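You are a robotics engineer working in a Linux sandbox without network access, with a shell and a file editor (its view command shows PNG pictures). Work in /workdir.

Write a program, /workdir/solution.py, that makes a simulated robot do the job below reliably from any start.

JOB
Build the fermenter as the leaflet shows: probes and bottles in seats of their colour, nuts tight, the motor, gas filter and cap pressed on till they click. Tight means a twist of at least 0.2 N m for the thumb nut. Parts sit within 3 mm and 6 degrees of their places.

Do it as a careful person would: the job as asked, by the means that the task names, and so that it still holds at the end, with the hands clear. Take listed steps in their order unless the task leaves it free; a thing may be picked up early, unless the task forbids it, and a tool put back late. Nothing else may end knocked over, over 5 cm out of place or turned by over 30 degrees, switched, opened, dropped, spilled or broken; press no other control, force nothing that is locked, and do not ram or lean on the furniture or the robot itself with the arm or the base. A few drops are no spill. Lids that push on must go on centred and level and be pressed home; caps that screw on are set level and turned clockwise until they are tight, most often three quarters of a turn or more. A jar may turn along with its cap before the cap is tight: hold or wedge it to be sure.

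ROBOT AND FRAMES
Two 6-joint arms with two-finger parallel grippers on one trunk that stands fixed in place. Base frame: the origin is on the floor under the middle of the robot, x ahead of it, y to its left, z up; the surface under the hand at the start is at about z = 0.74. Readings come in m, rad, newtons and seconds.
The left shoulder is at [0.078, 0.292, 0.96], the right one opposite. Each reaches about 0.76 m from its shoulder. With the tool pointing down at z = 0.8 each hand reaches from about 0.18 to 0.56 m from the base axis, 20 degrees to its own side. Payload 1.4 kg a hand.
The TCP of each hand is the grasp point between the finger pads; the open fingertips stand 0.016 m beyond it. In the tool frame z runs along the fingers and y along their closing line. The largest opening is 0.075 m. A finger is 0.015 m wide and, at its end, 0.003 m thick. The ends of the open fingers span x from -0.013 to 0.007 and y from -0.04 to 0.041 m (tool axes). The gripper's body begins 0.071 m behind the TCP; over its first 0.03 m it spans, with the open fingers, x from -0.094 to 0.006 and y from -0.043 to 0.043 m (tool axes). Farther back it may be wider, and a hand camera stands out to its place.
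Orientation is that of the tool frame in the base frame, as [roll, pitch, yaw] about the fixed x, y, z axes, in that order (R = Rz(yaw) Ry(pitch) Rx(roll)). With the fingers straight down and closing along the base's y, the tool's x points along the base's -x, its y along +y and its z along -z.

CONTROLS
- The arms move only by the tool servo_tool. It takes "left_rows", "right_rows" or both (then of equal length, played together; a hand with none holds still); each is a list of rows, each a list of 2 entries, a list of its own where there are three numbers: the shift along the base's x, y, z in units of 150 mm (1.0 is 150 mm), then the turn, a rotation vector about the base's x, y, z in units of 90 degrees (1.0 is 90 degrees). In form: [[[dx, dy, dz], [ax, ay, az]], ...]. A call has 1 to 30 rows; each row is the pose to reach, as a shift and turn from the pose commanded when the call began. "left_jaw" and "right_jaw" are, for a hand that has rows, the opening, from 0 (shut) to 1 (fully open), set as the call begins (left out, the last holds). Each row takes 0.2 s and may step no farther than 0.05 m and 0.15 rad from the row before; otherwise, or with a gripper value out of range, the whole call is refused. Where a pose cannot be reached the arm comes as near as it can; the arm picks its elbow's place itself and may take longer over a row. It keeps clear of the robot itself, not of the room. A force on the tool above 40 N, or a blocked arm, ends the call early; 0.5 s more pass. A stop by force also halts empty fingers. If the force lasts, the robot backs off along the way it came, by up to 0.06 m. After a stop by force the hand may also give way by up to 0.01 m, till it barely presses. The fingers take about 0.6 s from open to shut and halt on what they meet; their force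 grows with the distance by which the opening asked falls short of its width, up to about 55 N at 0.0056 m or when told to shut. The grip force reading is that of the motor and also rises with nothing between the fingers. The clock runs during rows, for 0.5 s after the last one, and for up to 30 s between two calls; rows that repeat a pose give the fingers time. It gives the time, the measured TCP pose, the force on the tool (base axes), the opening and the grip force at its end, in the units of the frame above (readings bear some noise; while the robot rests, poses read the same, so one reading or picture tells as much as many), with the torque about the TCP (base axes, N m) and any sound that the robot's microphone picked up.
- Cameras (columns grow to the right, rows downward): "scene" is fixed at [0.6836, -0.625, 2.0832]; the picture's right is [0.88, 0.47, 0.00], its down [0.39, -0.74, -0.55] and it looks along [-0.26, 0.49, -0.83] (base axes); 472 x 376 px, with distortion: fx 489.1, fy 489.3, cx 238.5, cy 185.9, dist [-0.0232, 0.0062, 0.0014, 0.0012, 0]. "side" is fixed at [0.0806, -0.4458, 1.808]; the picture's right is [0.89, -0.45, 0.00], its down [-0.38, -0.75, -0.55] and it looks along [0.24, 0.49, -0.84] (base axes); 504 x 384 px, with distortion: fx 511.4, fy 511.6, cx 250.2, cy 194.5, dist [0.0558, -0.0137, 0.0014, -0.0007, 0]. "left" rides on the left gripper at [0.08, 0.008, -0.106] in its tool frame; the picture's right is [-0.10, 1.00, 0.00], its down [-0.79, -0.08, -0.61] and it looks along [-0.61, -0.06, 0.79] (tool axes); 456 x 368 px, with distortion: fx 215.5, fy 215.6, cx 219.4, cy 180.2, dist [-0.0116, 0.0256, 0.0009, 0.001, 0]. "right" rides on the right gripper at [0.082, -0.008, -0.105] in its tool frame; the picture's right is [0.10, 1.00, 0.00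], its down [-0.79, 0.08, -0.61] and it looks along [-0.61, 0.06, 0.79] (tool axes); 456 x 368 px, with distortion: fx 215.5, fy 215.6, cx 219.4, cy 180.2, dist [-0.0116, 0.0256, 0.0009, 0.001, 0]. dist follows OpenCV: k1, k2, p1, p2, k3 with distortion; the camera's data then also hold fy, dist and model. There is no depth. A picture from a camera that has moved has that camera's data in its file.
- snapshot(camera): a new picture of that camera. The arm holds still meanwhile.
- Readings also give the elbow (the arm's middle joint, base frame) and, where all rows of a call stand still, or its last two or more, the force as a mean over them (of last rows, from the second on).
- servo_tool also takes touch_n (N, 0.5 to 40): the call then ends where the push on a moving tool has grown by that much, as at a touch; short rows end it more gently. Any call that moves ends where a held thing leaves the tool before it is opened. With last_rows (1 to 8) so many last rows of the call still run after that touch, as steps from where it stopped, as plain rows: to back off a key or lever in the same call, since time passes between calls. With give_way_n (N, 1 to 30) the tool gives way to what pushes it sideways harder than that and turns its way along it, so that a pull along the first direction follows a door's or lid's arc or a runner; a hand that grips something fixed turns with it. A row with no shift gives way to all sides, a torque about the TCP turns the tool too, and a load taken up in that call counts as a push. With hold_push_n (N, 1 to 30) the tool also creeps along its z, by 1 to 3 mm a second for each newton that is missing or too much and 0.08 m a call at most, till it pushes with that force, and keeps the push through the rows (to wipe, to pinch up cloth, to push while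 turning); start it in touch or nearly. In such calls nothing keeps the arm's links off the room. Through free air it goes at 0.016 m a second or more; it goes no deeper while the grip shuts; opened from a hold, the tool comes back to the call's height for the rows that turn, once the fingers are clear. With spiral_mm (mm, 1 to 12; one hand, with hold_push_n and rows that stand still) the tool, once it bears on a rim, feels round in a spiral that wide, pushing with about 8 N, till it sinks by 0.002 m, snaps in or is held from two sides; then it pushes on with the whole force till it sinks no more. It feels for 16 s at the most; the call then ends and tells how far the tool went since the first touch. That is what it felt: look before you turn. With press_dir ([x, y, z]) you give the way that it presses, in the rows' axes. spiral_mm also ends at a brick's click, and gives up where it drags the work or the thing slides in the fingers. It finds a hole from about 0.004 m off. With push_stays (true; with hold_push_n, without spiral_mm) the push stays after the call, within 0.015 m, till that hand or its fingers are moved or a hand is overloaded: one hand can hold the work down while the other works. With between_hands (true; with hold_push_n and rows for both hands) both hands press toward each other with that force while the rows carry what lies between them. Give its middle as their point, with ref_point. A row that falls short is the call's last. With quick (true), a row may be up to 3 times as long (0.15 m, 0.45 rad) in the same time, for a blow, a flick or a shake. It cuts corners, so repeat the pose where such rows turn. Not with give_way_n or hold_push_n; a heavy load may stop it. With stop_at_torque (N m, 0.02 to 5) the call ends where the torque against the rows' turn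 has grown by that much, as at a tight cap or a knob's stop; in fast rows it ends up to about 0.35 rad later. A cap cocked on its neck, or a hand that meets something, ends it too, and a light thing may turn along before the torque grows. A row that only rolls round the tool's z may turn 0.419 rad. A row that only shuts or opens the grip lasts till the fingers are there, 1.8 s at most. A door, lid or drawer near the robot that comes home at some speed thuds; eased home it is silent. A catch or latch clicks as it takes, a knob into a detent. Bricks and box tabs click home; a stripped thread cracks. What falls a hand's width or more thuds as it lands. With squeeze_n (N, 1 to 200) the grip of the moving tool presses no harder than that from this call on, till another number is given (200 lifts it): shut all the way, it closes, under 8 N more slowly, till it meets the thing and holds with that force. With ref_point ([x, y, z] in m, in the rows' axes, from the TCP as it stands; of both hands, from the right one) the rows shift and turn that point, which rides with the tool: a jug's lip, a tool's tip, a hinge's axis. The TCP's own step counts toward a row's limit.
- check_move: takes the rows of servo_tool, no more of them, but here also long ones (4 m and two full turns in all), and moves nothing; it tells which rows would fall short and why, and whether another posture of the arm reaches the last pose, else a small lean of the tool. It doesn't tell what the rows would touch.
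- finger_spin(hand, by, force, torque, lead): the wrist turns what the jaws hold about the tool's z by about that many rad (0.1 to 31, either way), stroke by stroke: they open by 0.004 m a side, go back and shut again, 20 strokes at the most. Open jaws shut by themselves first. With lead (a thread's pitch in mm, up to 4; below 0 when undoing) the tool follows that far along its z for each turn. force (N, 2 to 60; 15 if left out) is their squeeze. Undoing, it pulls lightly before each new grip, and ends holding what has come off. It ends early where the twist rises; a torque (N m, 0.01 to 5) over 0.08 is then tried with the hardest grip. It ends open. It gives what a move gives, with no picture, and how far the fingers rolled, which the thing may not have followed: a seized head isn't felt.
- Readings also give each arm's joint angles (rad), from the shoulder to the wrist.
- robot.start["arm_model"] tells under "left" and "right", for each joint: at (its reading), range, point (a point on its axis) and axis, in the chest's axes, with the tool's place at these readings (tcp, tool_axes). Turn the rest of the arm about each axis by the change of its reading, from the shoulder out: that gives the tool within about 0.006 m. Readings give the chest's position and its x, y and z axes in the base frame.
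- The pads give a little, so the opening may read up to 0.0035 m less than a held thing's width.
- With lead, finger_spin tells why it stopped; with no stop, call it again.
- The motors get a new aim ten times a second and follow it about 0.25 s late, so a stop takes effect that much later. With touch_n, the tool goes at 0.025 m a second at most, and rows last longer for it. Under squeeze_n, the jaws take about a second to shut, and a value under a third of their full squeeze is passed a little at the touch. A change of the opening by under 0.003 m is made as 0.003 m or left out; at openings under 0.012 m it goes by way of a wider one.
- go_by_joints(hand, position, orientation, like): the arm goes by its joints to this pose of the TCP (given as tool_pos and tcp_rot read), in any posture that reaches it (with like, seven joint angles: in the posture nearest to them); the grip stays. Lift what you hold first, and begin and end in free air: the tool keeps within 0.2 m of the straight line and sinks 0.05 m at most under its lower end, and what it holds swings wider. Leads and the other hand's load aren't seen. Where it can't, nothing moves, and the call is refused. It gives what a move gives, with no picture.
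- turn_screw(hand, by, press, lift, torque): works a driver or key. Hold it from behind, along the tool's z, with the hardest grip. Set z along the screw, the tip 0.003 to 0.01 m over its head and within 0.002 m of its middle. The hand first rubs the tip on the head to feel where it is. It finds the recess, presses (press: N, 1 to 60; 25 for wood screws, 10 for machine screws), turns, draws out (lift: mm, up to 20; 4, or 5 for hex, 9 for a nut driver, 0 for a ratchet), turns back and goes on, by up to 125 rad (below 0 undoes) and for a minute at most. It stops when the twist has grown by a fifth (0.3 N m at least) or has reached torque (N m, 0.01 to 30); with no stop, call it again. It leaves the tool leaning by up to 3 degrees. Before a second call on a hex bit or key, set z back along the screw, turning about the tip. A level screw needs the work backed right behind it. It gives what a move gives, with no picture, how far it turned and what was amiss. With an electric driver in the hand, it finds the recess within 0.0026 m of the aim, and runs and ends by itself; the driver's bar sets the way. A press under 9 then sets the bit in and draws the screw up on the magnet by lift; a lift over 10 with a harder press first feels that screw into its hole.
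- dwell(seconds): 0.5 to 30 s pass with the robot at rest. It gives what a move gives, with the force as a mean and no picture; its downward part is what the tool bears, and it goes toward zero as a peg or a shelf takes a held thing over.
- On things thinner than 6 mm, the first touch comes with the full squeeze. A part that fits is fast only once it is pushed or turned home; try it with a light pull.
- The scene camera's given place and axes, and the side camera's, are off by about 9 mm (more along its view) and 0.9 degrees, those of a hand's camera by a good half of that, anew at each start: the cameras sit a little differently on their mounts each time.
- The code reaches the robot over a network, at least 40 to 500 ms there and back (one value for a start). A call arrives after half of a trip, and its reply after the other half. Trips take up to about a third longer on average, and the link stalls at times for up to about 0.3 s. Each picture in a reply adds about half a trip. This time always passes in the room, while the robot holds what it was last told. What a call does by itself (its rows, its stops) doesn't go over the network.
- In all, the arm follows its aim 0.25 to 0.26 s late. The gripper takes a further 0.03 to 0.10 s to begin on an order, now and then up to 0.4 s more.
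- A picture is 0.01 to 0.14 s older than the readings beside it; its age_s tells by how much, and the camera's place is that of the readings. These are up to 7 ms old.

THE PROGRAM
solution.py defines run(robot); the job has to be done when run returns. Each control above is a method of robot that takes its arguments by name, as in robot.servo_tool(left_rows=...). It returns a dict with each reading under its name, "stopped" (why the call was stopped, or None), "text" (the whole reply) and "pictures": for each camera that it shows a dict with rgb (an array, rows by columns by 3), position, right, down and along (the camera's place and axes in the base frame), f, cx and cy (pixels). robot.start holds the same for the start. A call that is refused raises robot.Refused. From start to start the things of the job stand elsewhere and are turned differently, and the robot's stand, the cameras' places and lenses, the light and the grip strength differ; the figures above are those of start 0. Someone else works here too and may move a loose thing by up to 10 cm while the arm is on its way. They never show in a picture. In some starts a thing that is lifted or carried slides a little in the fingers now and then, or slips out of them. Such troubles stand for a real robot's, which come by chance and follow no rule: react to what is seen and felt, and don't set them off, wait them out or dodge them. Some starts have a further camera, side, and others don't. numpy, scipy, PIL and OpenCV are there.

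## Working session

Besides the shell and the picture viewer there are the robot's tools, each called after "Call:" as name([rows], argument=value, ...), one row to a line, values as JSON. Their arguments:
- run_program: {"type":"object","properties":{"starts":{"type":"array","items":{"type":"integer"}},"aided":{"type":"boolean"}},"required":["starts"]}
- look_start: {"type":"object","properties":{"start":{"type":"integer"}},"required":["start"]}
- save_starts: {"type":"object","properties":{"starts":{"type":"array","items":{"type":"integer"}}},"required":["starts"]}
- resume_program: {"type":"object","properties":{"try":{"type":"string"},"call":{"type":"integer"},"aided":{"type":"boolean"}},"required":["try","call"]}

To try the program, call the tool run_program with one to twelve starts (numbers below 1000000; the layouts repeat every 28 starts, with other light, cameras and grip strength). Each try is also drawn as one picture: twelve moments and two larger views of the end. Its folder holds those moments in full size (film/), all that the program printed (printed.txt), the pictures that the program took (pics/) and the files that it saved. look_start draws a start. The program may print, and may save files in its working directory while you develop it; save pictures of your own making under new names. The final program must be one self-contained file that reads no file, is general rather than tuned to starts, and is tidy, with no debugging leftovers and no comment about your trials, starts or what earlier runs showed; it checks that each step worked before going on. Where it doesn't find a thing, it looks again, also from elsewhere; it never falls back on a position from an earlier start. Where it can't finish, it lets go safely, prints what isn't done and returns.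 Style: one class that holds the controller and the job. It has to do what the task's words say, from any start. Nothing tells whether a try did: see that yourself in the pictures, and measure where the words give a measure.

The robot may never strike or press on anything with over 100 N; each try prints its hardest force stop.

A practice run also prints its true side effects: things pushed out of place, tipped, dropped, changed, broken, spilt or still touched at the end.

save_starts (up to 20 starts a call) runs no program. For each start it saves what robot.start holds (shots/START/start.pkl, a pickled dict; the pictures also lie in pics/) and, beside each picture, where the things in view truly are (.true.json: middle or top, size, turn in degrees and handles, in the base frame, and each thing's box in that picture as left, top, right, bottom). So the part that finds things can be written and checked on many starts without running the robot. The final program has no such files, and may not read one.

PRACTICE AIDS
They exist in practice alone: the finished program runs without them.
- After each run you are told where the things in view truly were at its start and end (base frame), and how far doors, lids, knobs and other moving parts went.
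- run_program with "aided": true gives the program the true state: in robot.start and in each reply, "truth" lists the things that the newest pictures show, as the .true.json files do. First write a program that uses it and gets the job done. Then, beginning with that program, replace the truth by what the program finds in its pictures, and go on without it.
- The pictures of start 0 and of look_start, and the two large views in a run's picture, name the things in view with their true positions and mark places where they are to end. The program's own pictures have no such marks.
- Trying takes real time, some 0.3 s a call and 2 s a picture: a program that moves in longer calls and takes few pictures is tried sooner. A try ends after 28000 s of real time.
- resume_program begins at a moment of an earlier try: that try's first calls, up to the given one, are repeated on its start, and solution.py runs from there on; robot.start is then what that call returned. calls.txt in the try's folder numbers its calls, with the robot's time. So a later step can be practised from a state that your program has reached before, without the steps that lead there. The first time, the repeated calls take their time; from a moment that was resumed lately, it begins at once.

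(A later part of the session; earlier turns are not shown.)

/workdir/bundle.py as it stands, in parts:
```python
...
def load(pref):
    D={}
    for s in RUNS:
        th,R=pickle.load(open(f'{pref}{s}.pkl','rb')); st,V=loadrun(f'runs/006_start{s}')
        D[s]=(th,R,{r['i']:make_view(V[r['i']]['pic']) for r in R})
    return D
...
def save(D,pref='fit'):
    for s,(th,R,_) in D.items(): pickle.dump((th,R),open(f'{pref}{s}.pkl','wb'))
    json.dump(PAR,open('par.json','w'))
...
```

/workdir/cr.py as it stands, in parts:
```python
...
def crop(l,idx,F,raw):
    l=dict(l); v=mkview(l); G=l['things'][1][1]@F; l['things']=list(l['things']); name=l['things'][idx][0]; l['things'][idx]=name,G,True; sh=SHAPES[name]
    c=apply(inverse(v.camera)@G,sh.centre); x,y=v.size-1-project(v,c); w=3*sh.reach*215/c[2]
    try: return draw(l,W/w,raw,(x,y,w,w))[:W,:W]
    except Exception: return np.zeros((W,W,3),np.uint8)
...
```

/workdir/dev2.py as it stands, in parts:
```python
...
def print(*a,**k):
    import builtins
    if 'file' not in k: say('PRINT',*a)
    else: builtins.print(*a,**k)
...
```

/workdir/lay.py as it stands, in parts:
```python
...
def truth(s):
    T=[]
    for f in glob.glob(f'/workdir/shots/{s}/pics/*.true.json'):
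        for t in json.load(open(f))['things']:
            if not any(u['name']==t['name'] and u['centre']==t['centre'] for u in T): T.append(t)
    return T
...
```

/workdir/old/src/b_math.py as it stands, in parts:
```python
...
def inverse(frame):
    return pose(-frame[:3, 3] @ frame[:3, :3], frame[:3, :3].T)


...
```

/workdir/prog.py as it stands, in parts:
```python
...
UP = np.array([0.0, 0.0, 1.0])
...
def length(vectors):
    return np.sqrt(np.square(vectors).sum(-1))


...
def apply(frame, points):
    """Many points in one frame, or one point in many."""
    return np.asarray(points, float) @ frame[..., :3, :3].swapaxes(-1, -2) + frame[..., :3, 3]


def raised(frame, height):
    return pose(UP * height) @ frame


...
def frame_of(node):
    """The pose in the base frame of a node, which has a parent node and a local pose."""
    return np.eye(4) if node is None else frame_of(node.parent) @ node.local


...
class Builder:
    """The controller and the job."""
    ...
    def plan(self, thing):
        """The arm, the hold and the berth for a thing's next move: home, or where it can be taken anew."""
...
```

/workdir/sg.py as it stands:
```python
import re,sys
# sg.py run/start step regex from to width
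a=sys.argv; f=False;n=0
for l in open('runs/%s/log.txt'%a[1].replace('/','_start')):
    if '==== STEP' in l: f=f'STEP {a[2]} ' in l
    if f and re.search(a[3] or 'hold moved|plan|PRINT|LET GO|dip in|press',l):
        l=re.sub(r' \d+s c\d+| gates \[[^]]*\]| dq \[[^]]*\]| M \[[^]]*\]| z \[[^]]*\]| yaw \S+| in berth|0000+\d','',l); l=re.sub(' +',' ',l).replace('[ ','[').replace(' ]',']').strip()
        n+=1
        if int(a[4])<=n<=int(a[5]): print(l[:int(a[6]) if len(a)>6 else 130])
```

View /workdir/v/a.png

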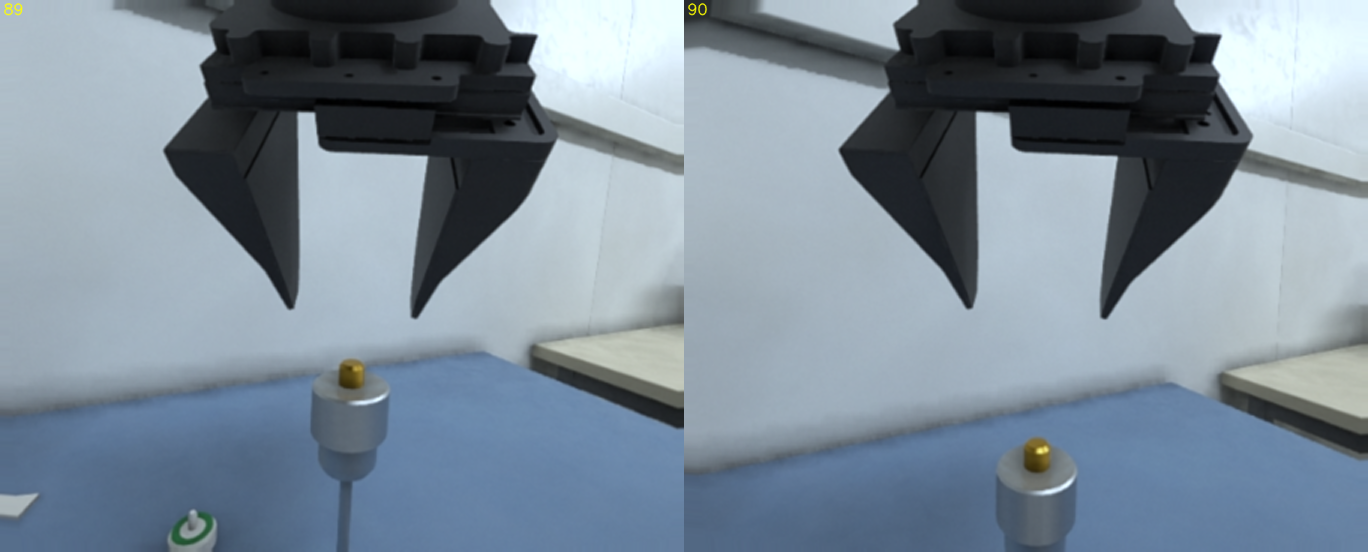

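```bash
cd /workdir && sed -n 1,90p src/e_parts.py; sed -n 148,170p src/d_vision.py; sed -n 460,490p src/d_vision.py; for d in runs/*_start17; do grep "STEP\|plan stirrer" $d/log.txt | tail -4 | cut -c1-120; done; grep "plan stirrer\|set_aside\|ASIDE" runs/026_start101/log.txt | head -3; ls runs/026_start101/film; grep -m1 -n "^\[480 " runs/026_start101/log.txt | cut -c1-80
```

```text
# ---------------------------------------------------------------- the hand

FULL_OPENING = 75 * MM
PINCH = np.array([-2.5, 0, 4]) * MM
CROWDING_COST = np.array([0, 0.3, 1, 3, 8, 20, 500])
WOBBLE = doubt(0.5, 2)
RUNG = 30 * MM
RUNGS = np.array([pose(UP * RUNG)] + [pose((*polar(10 * MM, angle), RUNG)) for angle in range(0, 360, 60)])
DETOUR_COST = 7
CALLS_IN_STEP = 12
ATTEMPTS = 8
SPINS = np.arange(0, 360, 15) * DEG
TRIALS = np.array([(0, 0)] * 2 + [polar(0.55 * np.sqrt(k), 137.5 * k) for k in range(1, 11)]) * MM
TRUNK_MIDDLE, TRUNK_GUARD = (0, 0, 0.828), (0.169, 0.456, 0.036)
TRUNK_VEIL = make_shape(blocks=[(box(-85, 167, -454, 454, 55, 121), "void")])
FLOOR_VEIL = make_shape(blocks=[(box(-400, -210, -1000, 1000, -1, 0), "unknown")])
SIGHT_LINE = np.linspace((70, 0, -88), (18, 0, -8), 9) * MM


def pointing(heading, tilt):
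    """The attitude of a tool that leans from straight down toward a heading, its camera behind."""
    return hinge(UP, heading) @ hinge((0, 1, 0), np.pi - np.asarray(tilt))


def lifted(tools, height):
    """Tool poses higher up, in the plane of the fingers; close to the trunk, which overhangs the table, also
    farther out."""
    tools = raised(tools, height)
    tools[..., :2, 3] -= height * tools[..., 2:3, 1] * tools[..., :2, 1]
    tools[..., 0, 3] += np.clip(0.195 - tools[..., 0, 3], 0, 0.6 * height)
    return tools


def finger_shape(opening):
    tip = [(6, 0, 14.7), (6, 2.5, 14.7), (-3.3, 0, 16), (-3.3, 2, 16)]
    middle = [(6, 0, -12), (6, 7.3, -12), (-11.2, 0, 9.9), (-11.2, 2.5, 9.9)]
    root = [(6, 0, -50.6), (6, 23.4, -50.6), (-58.8, 0, -60), (-58.8, 22, -60), (6, 0, -60), (6, 23, -60)]
    return make_shape(blocks=[(np.add(corners, (0, opening / MM / 2, 0)) * (1, side, 1), "robot")
                              for corners in (tip + middle, middle + root) for side in (-1, 1)])


def palm_shape(opening):
    inner, outer = opening / MM / 2 - 1, opening / MM / 2 + 25
    return make_shape(blocks=[(box(-94, 7, -48, 48, -100, -52), "void"), (box(-30, 7, inner, outer, -62, -44), "void"),
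                              (box(-30, 7, -outer, -inner, -62, -44), "void")])


def finger_back(z):
    """Where the back of a finger is, in mm along the tool's x, at so many mm along its z."""
    return np.interp(z, (-44, -38, -25, -12, 0, 10, 16), (-94, -68, -43, -29, -18, -11, -3))


def hand_points(opening):
    """Points on the fingers, palm, wrist and camera, each with the share of a margin that it
    should keep above what lies under it."""
    points = []
    for z in (16, 13, 10, 5, 0, -6, -12, -18, -25, -31, -38, -44, -56):
        back, thickness = finger_back(z), np.interp(z, (-50, -12, 16), (23.5, 7.3, 2.3))
        xs = np.linspace(back, 6 if z < 16 else 2, int((6 - back) / 9) + 2)
        points += [(x, side * (opening / MM / 2 + y), z) for x in xs for y in (0, thickness) for side in (-1, 1)]
    points += itertools.product((-94, -60, -27, 6), (-46, -23, 0, 23, 46), (-54, -85))
    points += [(*np.add(polar(40, a), (-44, 0)), z) for a in range(0, 360, 45) for z in range(-120, -281, -32)]
    points += itertools.product((73, 88, 103), (-20, 0, 20), (-101, -133))
    points += [(x, 0, -114) for x in range(10, 70, 12)]
    points = np.array(points, float) * MM
    return points, np.clip((5 * MM - points[:, 2]) / (50 * MM), 0, 1)


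def sleeve(start, end, radius):
    """Points around a straight link."""
    around = hinge(unit(end - start), np.arange(8) * 45 * DEG)[:, :3, :3] @ unit(np.cross(end - start, UP)) * radius
    return np.vstack([spot + around for spot in np.linspace(start, end, int(length(end - start) / 0.03) + 2)])


def scatter(frames, points):
    """Many points in each of many frames."""
    return points @ frames[:, :3, :3].swapaxes(1, 2) + frames[:, None, :3, 3]


def crowding(reliefs, spots, shares=1.0):
    """For each set of spots, the cost of the narrowest margin around the things that it breaks."""
    broken = spots[..., 2:] < heights_at(reliefs, spots) + np.outer(shares, MARGINS).astype(np.float32)
    return CROWDING_COST[broken.any(1).sum(1)]


# ---------------------------------------------------------------- the parts (mm, degrees, newtons)

POSTS = [polar(77.9, angle) for angle in (0, 110, -110)]
def top_view(shape, frame):
    """The map cells that a shape covers, with its height and paint in each."""
    corners = apply(frame, box(*np.c_[shape.low, shape.high].ravel()))
    (x0, y0), (x1, y1) = map_cells(corners.min(0)), map_cells(corners.max(0))
    cells = np.mgrid[x0:x1 + 1, y0:y1 + 1].reshape(2, -1).T
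    eye = frame[:3, 3] + 30 * UP
    rays = np.c_[(cells * CELL + MAP_CORNER - eye[:2]) / 30, -np.ones(len(cells))]
    with np.errstate(all="ignore"):
        depth, paint, _ = cast_shape(shape, apply(inverse(frame), eye), rays @ frame[:3, :3])
    hit = np.isfinite(depth)
    return cells[hit], eye[2] - depth[hit], paint[hit]


def map_cells(points):
    return np.clip(((points[..., :2] - MAP_CORNER) / CELL + 0.5).astype(int), 0, np.subtract(MAP_SIZE, 1))


def heights_at(relief, points):
    cells = map_cells(points)
    return relief[cells[..., 0], cells[..., 1]]


# ---------------------------------------------------------------- pictures
        best = order[np.argsort(2 * ranks / count - scores[order])[:count]]
        frames, scores = frames[best], scores[best]
        for _ in range(rounds):
            others, rivals = jiggled(frames, scale * MM)
            frames, scores = np.where((rivals > scores)[:, None, None], others, frames), np.maximum(rivals, scores)
    return frames[scores > 0.3]


def reliefs_of(tops):
    """Height maps of top views, widened by each of the margins."""
    relief = np.full(MAP_SIZE, TABLE_Z, np.float32)
    for cells, heights, _ in tops:
        np.maximum.at(relief, tuple(cells.T), heights.astype(np.float32))
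    layers = [relief]
    for radius in np.rint(np.diff(MARGINS) / CELL).astype(int):
        brush = np.hypot(*np.mgrid[-radius:radius + 1, -radius:radius + 1]) < radius + 0.3
        layers.append(cv2.dilate(layers[-1], brush.astype(np.uint8)))
    return cv2.merge(layers)


def visibility(cameras, spots, relief):
    """How well each spot shows, past the hand and over a relief, from each pose of a hand camera."""
    sights = cameras[:, None, :3, 3] - spots
    x, y, z = np.moveaxis(-sights @ cameras[:, :3, :3], -1, 0)
    shown = (abs(x) < 0.92 * z) & (y < -0.2 * z) & (y > -0.76 * z)
    which, spot = np.nonzero(shown)
    slopes = sights[which, spot] / sights[which, spot, 2:]
    for height in (0.02, 0.04, 0.06, 0.08, 0.095, 0.105, 0.13, 0.17):
        points = spots[spot] + height * slopes
        shown[which, spot] &= heights_at(relief, points) < points[:, 2]
    return shown * np.clip((0.62 - length(sights)) / 0.22, 0, 1)
[92 p35 268s c64] ==== STEP 1 cage
[117 p41 314s c66] ==== STEP 2 ring
[138 p46 352s c70] ==== STEP 3 head
[177 p56 428s c75] ==== STEP 4 nut
[475 p88 1327s c155] plan stirrer right cost 25.3 [ 660.  -252.2  870. ] tilt 45 hd -30 0.054000000000000006 home
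[483 p90 1352s c156] plan stirrer right cost 25.3 [ 660.4 -252.1  869.9] tilt 45 hd -30 0.054000000000000006 home
[490 p92 1366s c156] plan stirrer right cost 25.8 [ 660.6 -252.   869.9] tilt 45 hd -30 0.054000000000000006 home
00_0s.png
01_71s.png
02_167s.png
03_310s.png
04_482s.png
05_739s.png
06_1086s.png
07_1341s.png
08_1661s.png
09_2155s.png
10_2665s.png
11_3169s.png
486:[480 p89 1347s c155]  dip want 17.6 dq [-0.2  3.1 -4.3  1.7 -0.9 -1.4] op 53
```

```bash
cd /workdir && python -c "
from PIL import Image
im=Image.open('runs/026_start101/film/07_1341s.png'); print(im.size); im=im.resize((im.width*2,im.height*2),Image.LANCZOS); im.save('v/a.png')"; cat rc.py; grep -n "MARGINS" src/*.py | head -3; cat fk.sh; sed -n 1,60p fake.py
```

```text
(640, 400)
import pickle,glob,numpy as np,sys
import prog
from prog import *
sys.modules['solution']=prog
np.set_printoptions(precision=2,suppress=True,linewidth=200)
def recs(f):
    f=open(f,'rb')
    while 1:
        try: yield pickle.load(f)
        except (EOFError,pickle.UnpicklingError): return
src/d_vision.py:9:MARGINS = np.array([0, 2, 4, 8, 16, 28]) * MM
src/d_vision.py:474:    for radius in np.rint(np.diff(MARGINS) / CELL).astype(int):
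src/e_parts.py:84:    broken = spots[..., 2:] < heights_at(reliefs, spots) + np.outer(shares, MARGINS).astype(np.float32)
cd /workdir; (python fake.py "list($1)[::2]" > /tmp/a.txt 2>&1 &  python fake.py "list($1)[1::2]" > /tmp/b.txt 2>&1; wait); cat /tmp/a.txt /tmp/b.txt | sort -s -n | cut -c1-330
"""offline planner smoke test: fake.py 'range(28)'"""
import os; os.environ["OPENBLAS_NUM_THREADS"]="1"
import sys,pickle,time,traceback
from prog import *
from lay import truth
np.set_printoptions(precision=1,suppress=True,linewidth=200)
TRUE={'vessel':'culture vessel','cage':'baffle cage','ring':'sealing ring','head':'fermenter head','nut':'thumb nut','stirrer':'stirrer','green tube':'green gas tube','black tube':'black sampling tube','blue probe':'blue acidity probe','yellow probe':'yellow temperature probe','motor':'stirrer motor','condenser':'red condenser','filter':'gas filter','acid bottle':'acid bottle','alkali bottle':'alkali bottle','vial':'inoculum vial'}
class Refused(Exception): pass
import __main__,prog; __main__.Refused=Refused; sys.modules["solution"]=prog
LAG=np.array([0.004, 0.018, 0.012, 0.011, 0.011, 0.011])
class Fake:
    class Refused(Exception): pass
    def __init__(s,st):
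        s.start=pickle.load(open(f'shots/{st}/start.pkl','rb')); s.ch={h:make_chain(s.start['arm_model'][h],s.start['chest position']) for h in HANDS}
        s.q={h:s.ch[h].at.copy() for h in HANDS}; s.aim=dict(s.q); s.op={h:.075 for h in HANDS}; s.t=0; s.n=0; s.m=0
    def reply(s):
        o=dict(stopped=None,text='click',time_s=s.t); s.n+=1
        for h in HANDS:
            T=forward(s.ch[h],s.q[h]); o.update({h+'_tool_pos':T[:3,3],h+'_tcp_rot':Rotation.from_matrix(T[:3,:3]).as_euler('xyz'),h+'_joint angles':np.insert(s.q[h],2,0),h+'_opening':s.op[h],h+'_ft_force':[0,0,0],h+'_moment':[0,0,0]})
        return o
    def go_by_joints(s,hand,position,orientation,like=None):
        s.aim[hand]=backward(s.ch[hand],pose(position,Rotation.from_euler('xyz',orientation).as_matrix())); return s.reply()
    def servo_tool(s,**k):
        for h in HANDS:
            if h+'_rows' in k:
                T0=P=forward(s.ch[h],s.aim[h]); assert 1<=len(k[h+'_rows'])<=30
                for d,w in k[h+'_rows']:
                    T=pose(T0[:3,3]+np.array(d)*.15,pose(turn=np.array(w)*np.pi/2)[:3,:3]@T0[:3,:3]); S=inverse(P)@T; P=T; m=3 if k.get('quick') else 1
                    assert length(S[:3,3])<=.05*m and length(rotation_vector(S))<=.15*m
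                    s.aim[h]=backward(s.ch[h],T); s.q[h]=np.clip(s.q[h],s.aim[h]-LAG,s.aim[h]+LAG); s.t+=.2
                if h+'_jaw' in k: s.op[h]=k[h+'_jaw']*.075 or s.width
        s.t+=.8; return s.reply()
class B(Builder):
    pics=0; worst=0
    def look(s,arm,*a,**k):
        s.pics+=1
        for t in s.things: t.seen=True; t.missed=False
    def aims_for(s,arm,joints,ways=0.,push=0.): return joints+ways*LAG
    def press(s,*a): s.clicked=True
    def tighten(s,nuts): pass
    def run_down(s,thing):
        m=s.plan_stroke(thing); s.note+=f'T{m.arm.name[0]}{m.sweep/DEG:.0f}'; thing.local=raised(thing.local,-.0075)
    def glide(s,arm,path,stride,opening=None,*a,**k):
        if stride>.03:
            R=even_rows(arm.chain,[arm.joints,*path],.01); h=s.hazard(arm,R,(opening or arm.opening),s.reliefs(),True)
            if h.max()>=20: s.note+=f' !{h.max():.0f}[{arm.name[0]} {arm.held and arm.held.name} {h.argmax()}/{len(h)} {s.tools_at(arm,R[h.argmax()])[:3,3]*1e3} op{(opening or arm.opening)*1e3:.0f}]'
        return super().glide(arm,path,stride,opening,*a,**k)
    def carry(s,thing,m):
        s.robot.width=m.width
        if m.cost>SHOW or not m.berth.home: s.note+=f" {thing.name[:3]}{m.arm.name[0].upper()}{np.arccos(-m.hold[2,2])/DEG:.0f}:{m.cost:.0f}{'' if m.berth.home else '>'}"
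        return super().carry(thing,m)
    def fish(s,nut):
        s.robot.width=.0176; f=s.plan_fishing(nut); s.note+=f' FISH {f and (f.probe.name,f.move.arm.name,round(f.move.cost),round(f.cost),(frame_of(f.end)-frame_of(nut))[:2,3]*1e3)}'; return super().fish(nut)
    def search(s,t):
        t.known=True; F=frame_of(t)
        if -.5<F[2,2]<-.1: t.local=inverse(frame_of(t.parent))@pose((*apply(F,t.shape.centre)[:2],.74))@hinge(UP,np.arctan2(F[1,2],F[0,2]))@t.part.lies[0]
    def persist(s,p,action):
        try: action(p)
        except RuntimeError as e:
            s.note+=f' FAIL({p.name}: {e})'; h=s.home_berth(p); s.attach(p,h.parent,h.local,0); p.done=p.placed=True
```

View /workdir/v/a.png

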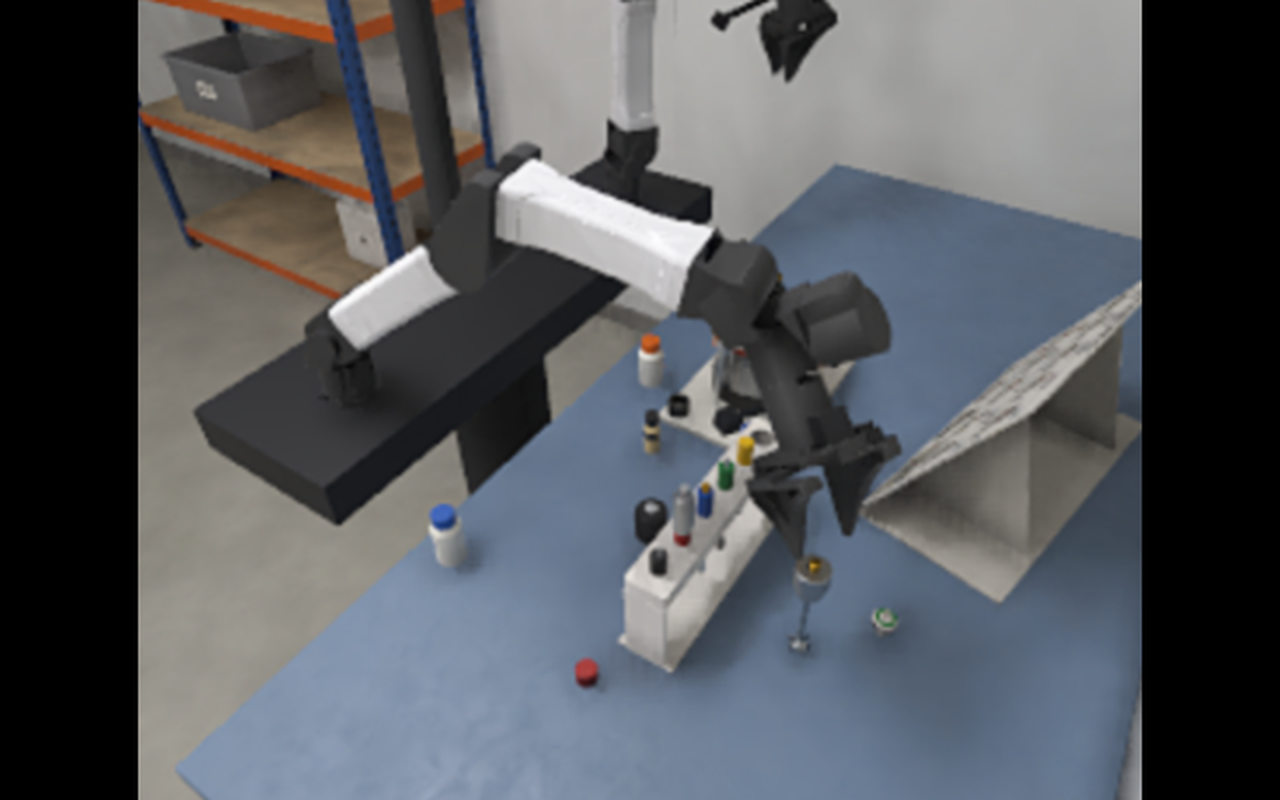

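```bash
cd /workdir && cat > t8.py <<'E'
from rc import *
import __main__
class Refused(Exception): pass
__main__.Refused=Refused
from lay import truth
T=truth(17); 
for k in T:
    if 'stirrer' in k or 'rack' in k or 'probe' in k or 'tube' in k: print(k,T[k])
E
python t8.py 2>&1 | cut -c1-200 | head; sed -n 60,100p fake.py; grep -n "state" dev.py dev2.py | head
```

```text
            s.note+=f' FAIL({p.name}: {e})'; h=s.home_berth(p); s.attach(p,h.parent,h.local,0); p.done=p.placed=True
            for a in s.arms: a.held=None
SHOW=12
def setup(st):
    b=B(Fake(st)); b.note=''; T=truth(st); B0=np.array([t for t in T if 'yellow' in t['name']][0]['centre'])+(-.10025,.24835,-.09)
    b.base.local=pose(B0); b.attach(b.rack,b.base,pose((.10025,-.24835,0)),0); b.attach(b.leaflet,b.base,pose((.245,.07 if st!=3 and max(t['centre'][0]-B0[0] for t in T if t['centre'][1]>B0[1])<.2 else 0,0)),0)
    b.base.known=b.rack.known=b.leaflet.known=True
    import glob
    real=glob.glob(f'runs/0[12]?_start{st}/stateA.pkl'); real=real and {t.name:t.local[:3,3] if t.part else t.local for t in pickle.load(open(max(real),'rb'))[0]['things']}
    if real: b.leaflet.local=real['leaflet']
    for p in sorted(b.parts,key=lambda p:p.name in('motor','cap','filter')):
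        t=next((t for t in T if t['name']==TRUE.get(p.name)),None)
        if t:
            T.remove(t); F=pose((*t['centre'][:2],t['foot_top_z'][0]))
            if p.name=='head': F=F@hinge(UP,(t['yaw']+90)*DEG)@pose((-.0136,0,0))
            if t['tilt']>45: F=pose((*t['centre'][:2],.74))@hinge(UP,(t['yaw']-90)*DEG)@p.part.lies[0]
        elif real: F=pose((*(B0+real[p.name])[:2],.74))
        else:
            R=b.reliefs()[...,-1]
            while 1:
                F=pose(B0+b.random.uniform((-.17,-.5,0),(.2,.1,0)))
                if heights_at(R,F[:3,3]+np.array([[.015,0,0],[-.015,0,0],[0,.015,0],[0,-.015,0]])).max()<.741: break
        par=b.rack if F[2,3]>.75 and F[2,2]>.9 else b.base; b.attach(p,par,inverse(frame_of(par))@F,0); p.known=True
    return b
if __name__=='__main__':
  for st in eval(sys.argv[1]):
    b=setup(st); t0=time.time()
    b.assemble()
    print(st,frame_of(b.base)[:2,3]*1e3,f'{b.robot.t:.0f}s {b.robot.n}c {b.pics}p cpu{time.time()-t0:.0f}',b.note,flush=True)
dev2.py:8:def arm_state(a): return f'op {a.opening*1e3:.1f} F {np.array(a.force)} M {a.moment}'
dev2.py:16:    dump(s,'stateA.pkl'); say('==== ASSEMBLE')
dev2.py:24:    i=s.parts.index(thing); dump(s,f'state{i}.pkl'); say('==== STEP',i,thing.name)
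dev2.py:38:    if not opening: say(' turned',opening,apply(frame_of(arm.tool)-tools[-1],PINCH)*1e3,f'q6 {arm.joints[5]:.3f}',(arm.aim-arm.joints)*1e3,arm_state(arm),D.reply[arm.name+'_finger_force'])
dev2.py:52:    r=old(s,arm,goal,*a,**k); say(' slide err',(frame_of(arm.tool)-goal)[:3,3]*1e3,arm_state(arm)); return r
dev2.py:61:    r=old(s,arm,*a,**k); say(' jaws',a[:1],arm_state(arm),D.reply[arm.name+'_finger_force']); return r
dev2.py:67:    q=arm.joints; r=old(s,arm,*a); say(' dip',*((inb(s,arm.held),'gates',np.array([e for _,e in D.berth.gates])*1e3) if arm.held else ()),f'want {a[1]*1e3:.1f}','dq',(arm.joints-q)*1e3,arm_state(arm)); return r
dev2.py:70:    r=old(s,arm,*a); say(' press',a,s.clicked,inb(s,arm.held) if arm.held else '',arm_state(arm)); return r
```

```bash
cd /workdir && grep -n "def dump" -A14 dev.py; cat > t8.py <<'E'
from rc import *
import __main__
class Refused(Exception): pass
__main__.Refused=Refused
from lay import truth
for t in truth(17):
    if any(k in t['name'] for k in('stirrer','probe','tube','cond')): print(t['name'],t['centre'],t['foot_top_z'])
d=pickle.load(open('runs/026_start101/state7.pkl','rb'))[0]
b=Builder.__new__(Builder); b.__dict__.update(d)
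th=b.parts[7]; m=b.plan(th); print(m.cost)
goal=frame_of(th)@m.hold
for lift in (0,.017):
  T=raised(goal,lift); print('lift',lift)
  for t in b.things[1:]:
    if t.known and t is not th:
        P=apply(inverse(T)@frame_of(t),t.shape.points)*1e3
        dd=length(P-np.clip(P,(-94,-50,-100),(6,50,-44))); i=dd.argmin()
        if dd[i]<40: print(t.name,P[i],dd[i])
E
python t8.py 2>&1 | cut -c1-200 | head -30; ./fk.sh "[17,23]"
```

```text
53:def dump(s,name):
54-    d=dict(s.__dict__); d.pop('robot'); d['views']=[]; pickle.dump((d,D.calls,D.pics),open(name,'wb'))
55-#DEV2
56-def run(robot):
57-    D.log=open('log.txt','w'); D.lf=open('looks.pkl','wb'); D.cf=open('calls.pkl','wb')
58-    st=int(os.getcwd().split('start')[-1].split('_')[0]); D.start=st; sys.path.append('/workdir'); from lay import truth; D.truth=truth(st%28)
59-    D.B=np.array([t for t in D.truth if 'yellow' in t['name']][0]['centre'])+(-.10025,.24835,-.09)
60-    try:
61-        if robot.start.get('time_s',1)>0.5:
62-            s=Builder.__new__(Builder); d,D.calls,D.pics=pickle.load(open(open('/workdir/resume.txt').read().strip(),'rb')); s.__dict__.update(d); s.robot=Spy(robot)
63-            for t,p in zip(s.parts,LEAFLET): t.part=p
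64-            for t in s.things: t.shape=SHAPES[t.name]
65-            resumed(s)
66-        else:
67-            s=Builder(Spy(robot)); s.build()
stirrer [0.661, -0.255, 0.812] [0.74, 0.884]
blue acidity probe [0.531, -0.238, 0.83] [0.76, 0.9]
yellow temperature probe [0.531, -0.148, 0.83] [0.77, 0.89]
black sampling tube [0.531, -0.328, 0.823] [0.752, 0.894]
green gas tube [0.531, -0.193, 0.827] [0.754, 0.9]
red condenser [0.531, -0.283, 0.886] [0.836, 0.936]
25.262145596653582
lift 0
condenser [ 25.71 -78.91 -99.61] 34.9880308960321
lift 0.017
17 [430.8 100.3] 753s 320c 105p cpu26 Tl135Tl180Tl180 greR45:16 bluR40:14 conR50:15 filR47:23>
23 [380.8  50.3] 745s 322c 104p cpu25 Tl150Tl180Tr180 aciR35:12>
```

```bash
cd /workdir && cat > t8.py <<'E'
from rc import *
import __main__
class Refused(Exception): pass
__main__.Refused=Refused
d=pickle.load(open('runs/026_start101/state7.pkl','rb'))[0]
b=Builder.__new__(Builder); b.__dict__.update(d)
th=b.parts[7]; m=b.plan(th); print(m.cost, b.arms[1].camera.local[:3,3]*1e3)
goal=frame_of(th)@m.hold
for lift in (0,.017):
  T=raised(goal,lift); print('lift',lift)
  for t in b.things[1:]:
    if t.known and t is not th:
        W=apply(frame_of(t),t.shape.points)
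        P=apply(inverse(T),W)*1e3
        dd=length(P-np.clip(P,(6,-20,-133),(103,20,-101))); i=dd.argmin()
        if dd[i]<30: print(t.name,P[i],dd[i],'top',apply(inverse(T)@frame_of(t),UP*t.shape.height)*1e3)
E
python t8.py 2>&1 | cut -c1-200 | head -30; python -c "
from PIL import Image
im=Image.open('runs/026_start101/film/07_1341s.png').crop((330,0,450,60)); a=im.resize((720,360),Image.LANCZOS)
im=Image.open('start0/pics/000_side.png'); print(im.size)
im2=Image.open('start0/pics/000_scene.png')
o=Image.new('RGB',(1500,940)); o.paste(a,(0,0)); o.paste(im.resize((756,576),Image.LANCZOS),(0,360)); o.paste(im2.resize((708,564),Image.LANCZOS),(760,360)); o.save('v/a.png')"
```

```text
25.262145596653582 [  84.49   -9.2  -109.26]
lift 0
rack [100.7   27.23 -86.94] 15.813189015352801 top [ 120.51   27.8  -106.82]
yellow probe [ 102.28   19.69 -130.39] 0.0 top [ 100.     27.89 -128.14]
green tube [  78.62   -6.74 -106.79] 0.0 top [  76.78  -11.14 -119.47]
blue probe [ 67.21 -41.18 -97.86] 21.412939544789314 top [  60.82  -49.95 -103.36]
lift 0.017
rack [112.72  27.23 -74.92] 28.7594112210091 top [132.54  27.8  -94.8 ]
yellow probe [ 106.84   22.95 -111.02] 4.838062676314877 top [ 112.02   27.89 -116.12]
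green tube [  97.91   -2.75 -101.96] 0.0 top [  88.8   -11.14 -107.45]
blue probe [ 80.6  -41.55 -87.2 ] 25.592847089310236 top [ 72.84 -49.95 -91.34]
(504, 384)
```

View /workdir/v/a.png

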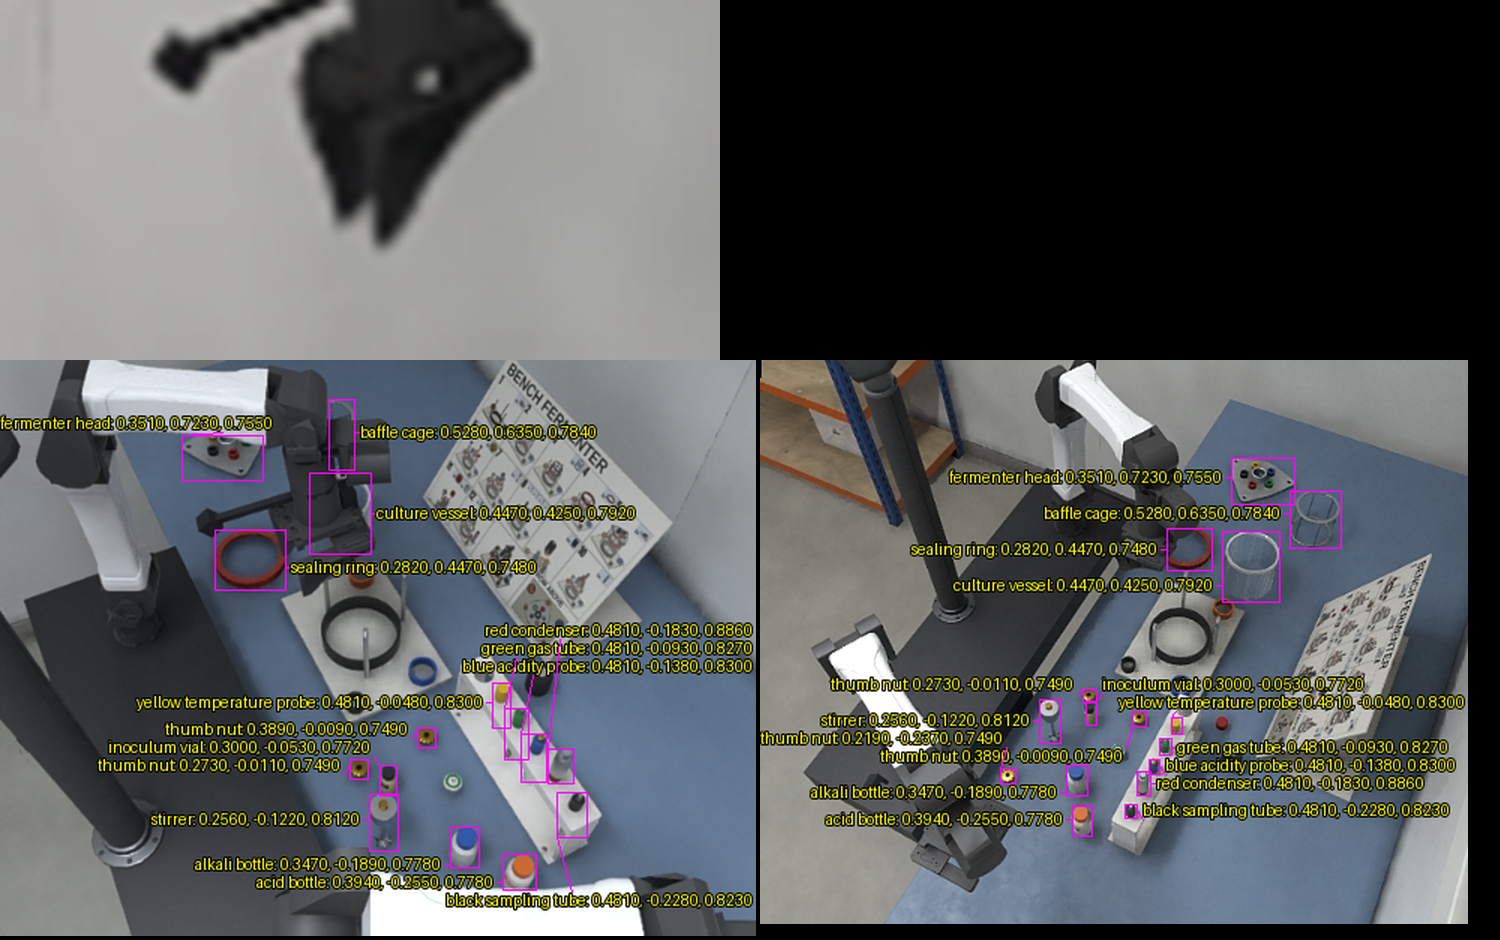

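```bash
cd /workdir && python sg.py 026/108 6 "." 0 62 170 | grep -v "look\|steer"; echo; grep "stirrer" runs/026_start107/log.txt | grep -v look | sed 's/ \+/ /g' | cut -c1-200 | head -20
```

```text
[271 p56] ==== STEP 6 nut
[271 p56] plan nut right cost 15.6 [644.4 -236.3 760.9] tilt 42 hd -76 0.045 home
[274 p56] cross l [220. 560. 1040.] tilt 17 hd 57 err [1.5 -1.7 -0.]
[275 p56] cross r [634.3 -238.9 804.2] tilt 42 hd -76 err [-2.8 -1. -5.8]
[277 p57] slide err [-15.5 -7. 8.4] op 45.1 F [-1.7 -2.4 -1.1]
[278 p57] dip want 8.5 op 45.4 F [1.1 0.8 2.6]
[278 p57] PRINT nut: the fingers met something
[279 p57] jaws (0.0504,) op 50.4 F [0.4 0.2 -0.1] 0.1
[281 p58] RECOVERED True TRUE [217.2 -312.4 9.] tilt 0 est [217.6 -312.1 13.4]
[281 p58] plan nut right cost 15.9 [646.9 -247. 764.9] tilt 27 hd 91 0.036 home
[283 p58] cross r [632.5 -247.2 806.9] tilt 27 hd 91 err [-2.7 -4.4 -1.5]
[284 p59] PRINT nut: it is not where it was
[285 p59] jaws (0.040499999999999994,) op 40.5 F [0.1 0. 0.4] 0.0
[287 p60] RECOVERED True TRUE [217.2 -312.4 9.] tilt 0 est [219.1 -313.5 13.3]
[287 p60] plan nut right cost 16.8 [648.4 -249. 763.9] tilt 26 hd 94 0.036 home
[288 p60] cross r [633.9 -250.1 806.7] tilt 26 hd 94 err [-1.4 0.5 -0.3]
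[290 p61] slide err [-31.4 -11.5 -6.3] op 35.5 F [-1.8 -0.6 -1.]
[299 p62] slide err [-3.2 2.8 2.7] op 35.5 F [-0.8 -0.1 0.]
[300 p62] dip want 2.7 op 35.4 F [3.2 3.1 4.6]
[302 p62] jaws (0,) op 27.8 F [1.3 -0.3 -0.5] 34.9
[303 p62] slide err [-1.8 -0. -2.5] op 27.8 F [1. 0.2 -0.8]
[304 p63] hold moved [0.9 -0.8 0.9][5.5 39.1 17.5] TRUE [214.2 -313.4 35.] tilt 1 est [216.8 -315.6 40.2]
[307 p63] cross r [393.9 -19.6 919.2] tilt 82 hd 23 err [0.3 0.8 -6.1]
[308 p64] hold moved [-4.6 0.4 5.9][85.2 1130.1 30.3] TRUE [-24.7 -70.3 170.] tilt 109 est [-32.7 -75. 166.6]
[309 p64] REPLY [('stopped', 'stopped in row 13 (right hand): the force on the tool passed its limit at 48 N (the readings are from after the stop); the commanded pose is
[309 p64] PRINT nut: stopped in row 13 (right hand): the force on the tool passed its limit at 48 N (the readings are from after the stop); the commanded pose is now the 
[310 p65] RECOVERED True TRUE [-2.8 -43.3 152.] tilt 112 est [-10.7 -50.4 147.5]
[310 p65] PRINT nut: no arm can bring it to its place
[311 p66] PRINT nut: there is no place for the nut
[312 p67] RECOVERED True TRUE [-2.8 -43.3 152.] tilt 112 est [-10.5 -50.3 147.8]
[312 p67] PRINT nut: no arm can bring it to its place
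[313 p68] PRINT nut: there is no place for the nut
[314 p69] RECOVERED True TRUE [-2.8 -43.3 152.] tilt 112 est [-10.3 -50.3 148.]
[314 p69] PRINT nut: no arm can bring it to its place
[314 p69] PRINT GAVE UP nut
[316 p69] jaws (0.032799999999999996,) op 32.7 F [-0.1 -1.2 0.8] 0.4
[318 p69] cross r [220. -560. 1040.] tilt 17 hd -57 err [1.3 1.8 1.5]

[32 p13 90s c30] locate stirrer False 0.35(0.35)@430,-417,t0 0.11(0.11)@399,432,t86 0.09(0.09)@482,-141,t0 err 
[39 p16 131s c41] locate stirrer False 0.39(0.39)@431,-417,t0 0.11(0.11)@399,432,t86 0.08(0.08)@482,-141,t0 err 
[44 p18 149s c51] locate stirrer False 0.41(0.41)@431,-417,t0 0.12(0.12)@414,-409,t86 0.11(0.11)@399,432,t86 err 
[48 p20 166s c61] locate stirrer False 0.42(0.42)@431,-417,t0 0.11(0.11)@399,432,t86 0.08(0.08)@526,333,t86 err 
[54 p23 190s c71] locate stirrer False 0.42(0.42)@430,-417,t0 0.11(0.11)@482,-140,t0 0.11(0.11)@399,432,t86 err 
[64 p28 224s c78] locate stirrer False 0.40(0.40)@431,-416,t0 0.13(0.13)@482,-140,t0 0.10(0.10)@399,432,t86 err 
[471 p89 1142s c110] ==== STEP 7 stirrer
[471 p89 1142s c110] SEARCH stirrer
[483 p94 1174s c116] locate stirrer False 0.33(0.33)@622,256,t86 0.31(0.31)@610,199,t86 0.21(0.21)@333,822,t86 err 
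[494 p99 1210s c123] locate stirrer False 0.06(0.06)@482,-139,t0 0.03(0.03)@294,735,t0 0.03(0.03)@603,732,t0 err 
[506 p104 1245s c131] locate stirrer True 0.48(0.48)@429,-414,t0 0.07(0.07)@482,-139,t0 0.03(0.03)@603,732,t0 err [ 1.1 13.5 -0.1]
[508 p105 1253s c132] INSPECTED stirrer False True
[510 p106 1259s c132] INSPECTED stirrer True False
[510 p106 1259s c146] locate stirrer False 0.27(0.27)@509,-258,t83 0.23(0.23)@408,-408,t0 0.21(0.21)@604,-398,t47 err 
[513 p107 1278s c146] SEARCH stirrer
[517 p109 1290s c156] locate stirrer False 0.28(0.28)@613,-61,t126 0.27(0.27)@612,-60,t129 0.27(0.27)@378,-4,t88 err 
[524 p112 1315s c175] locate stirrer False 0.29(0.29)@367,-3,t89 0.22(0.22)@621,-62,t126 0.21(0.21)@606,-6,t86 err 
[528 p113 1345s c192] locate stirrer False 0.29(0.29)@367,-3,t89 0.20(0.20)@680,-56,t109 0.19(0.19)@345,127,t86 err 
[533 p115 1373s c210] locate stirrer False 0.35(0.33)@730,-61,t98 0.29(0.29)@375,-4,t89 0.25(0.25)@704,-60,t102 err 
[537 p117 1399s c229] locate stirrer False 0.29(0.29)@376,-4,t89 0.24(0.24)@342,-11,t151 0.23(0.23)@759,-49,t47 err 
```

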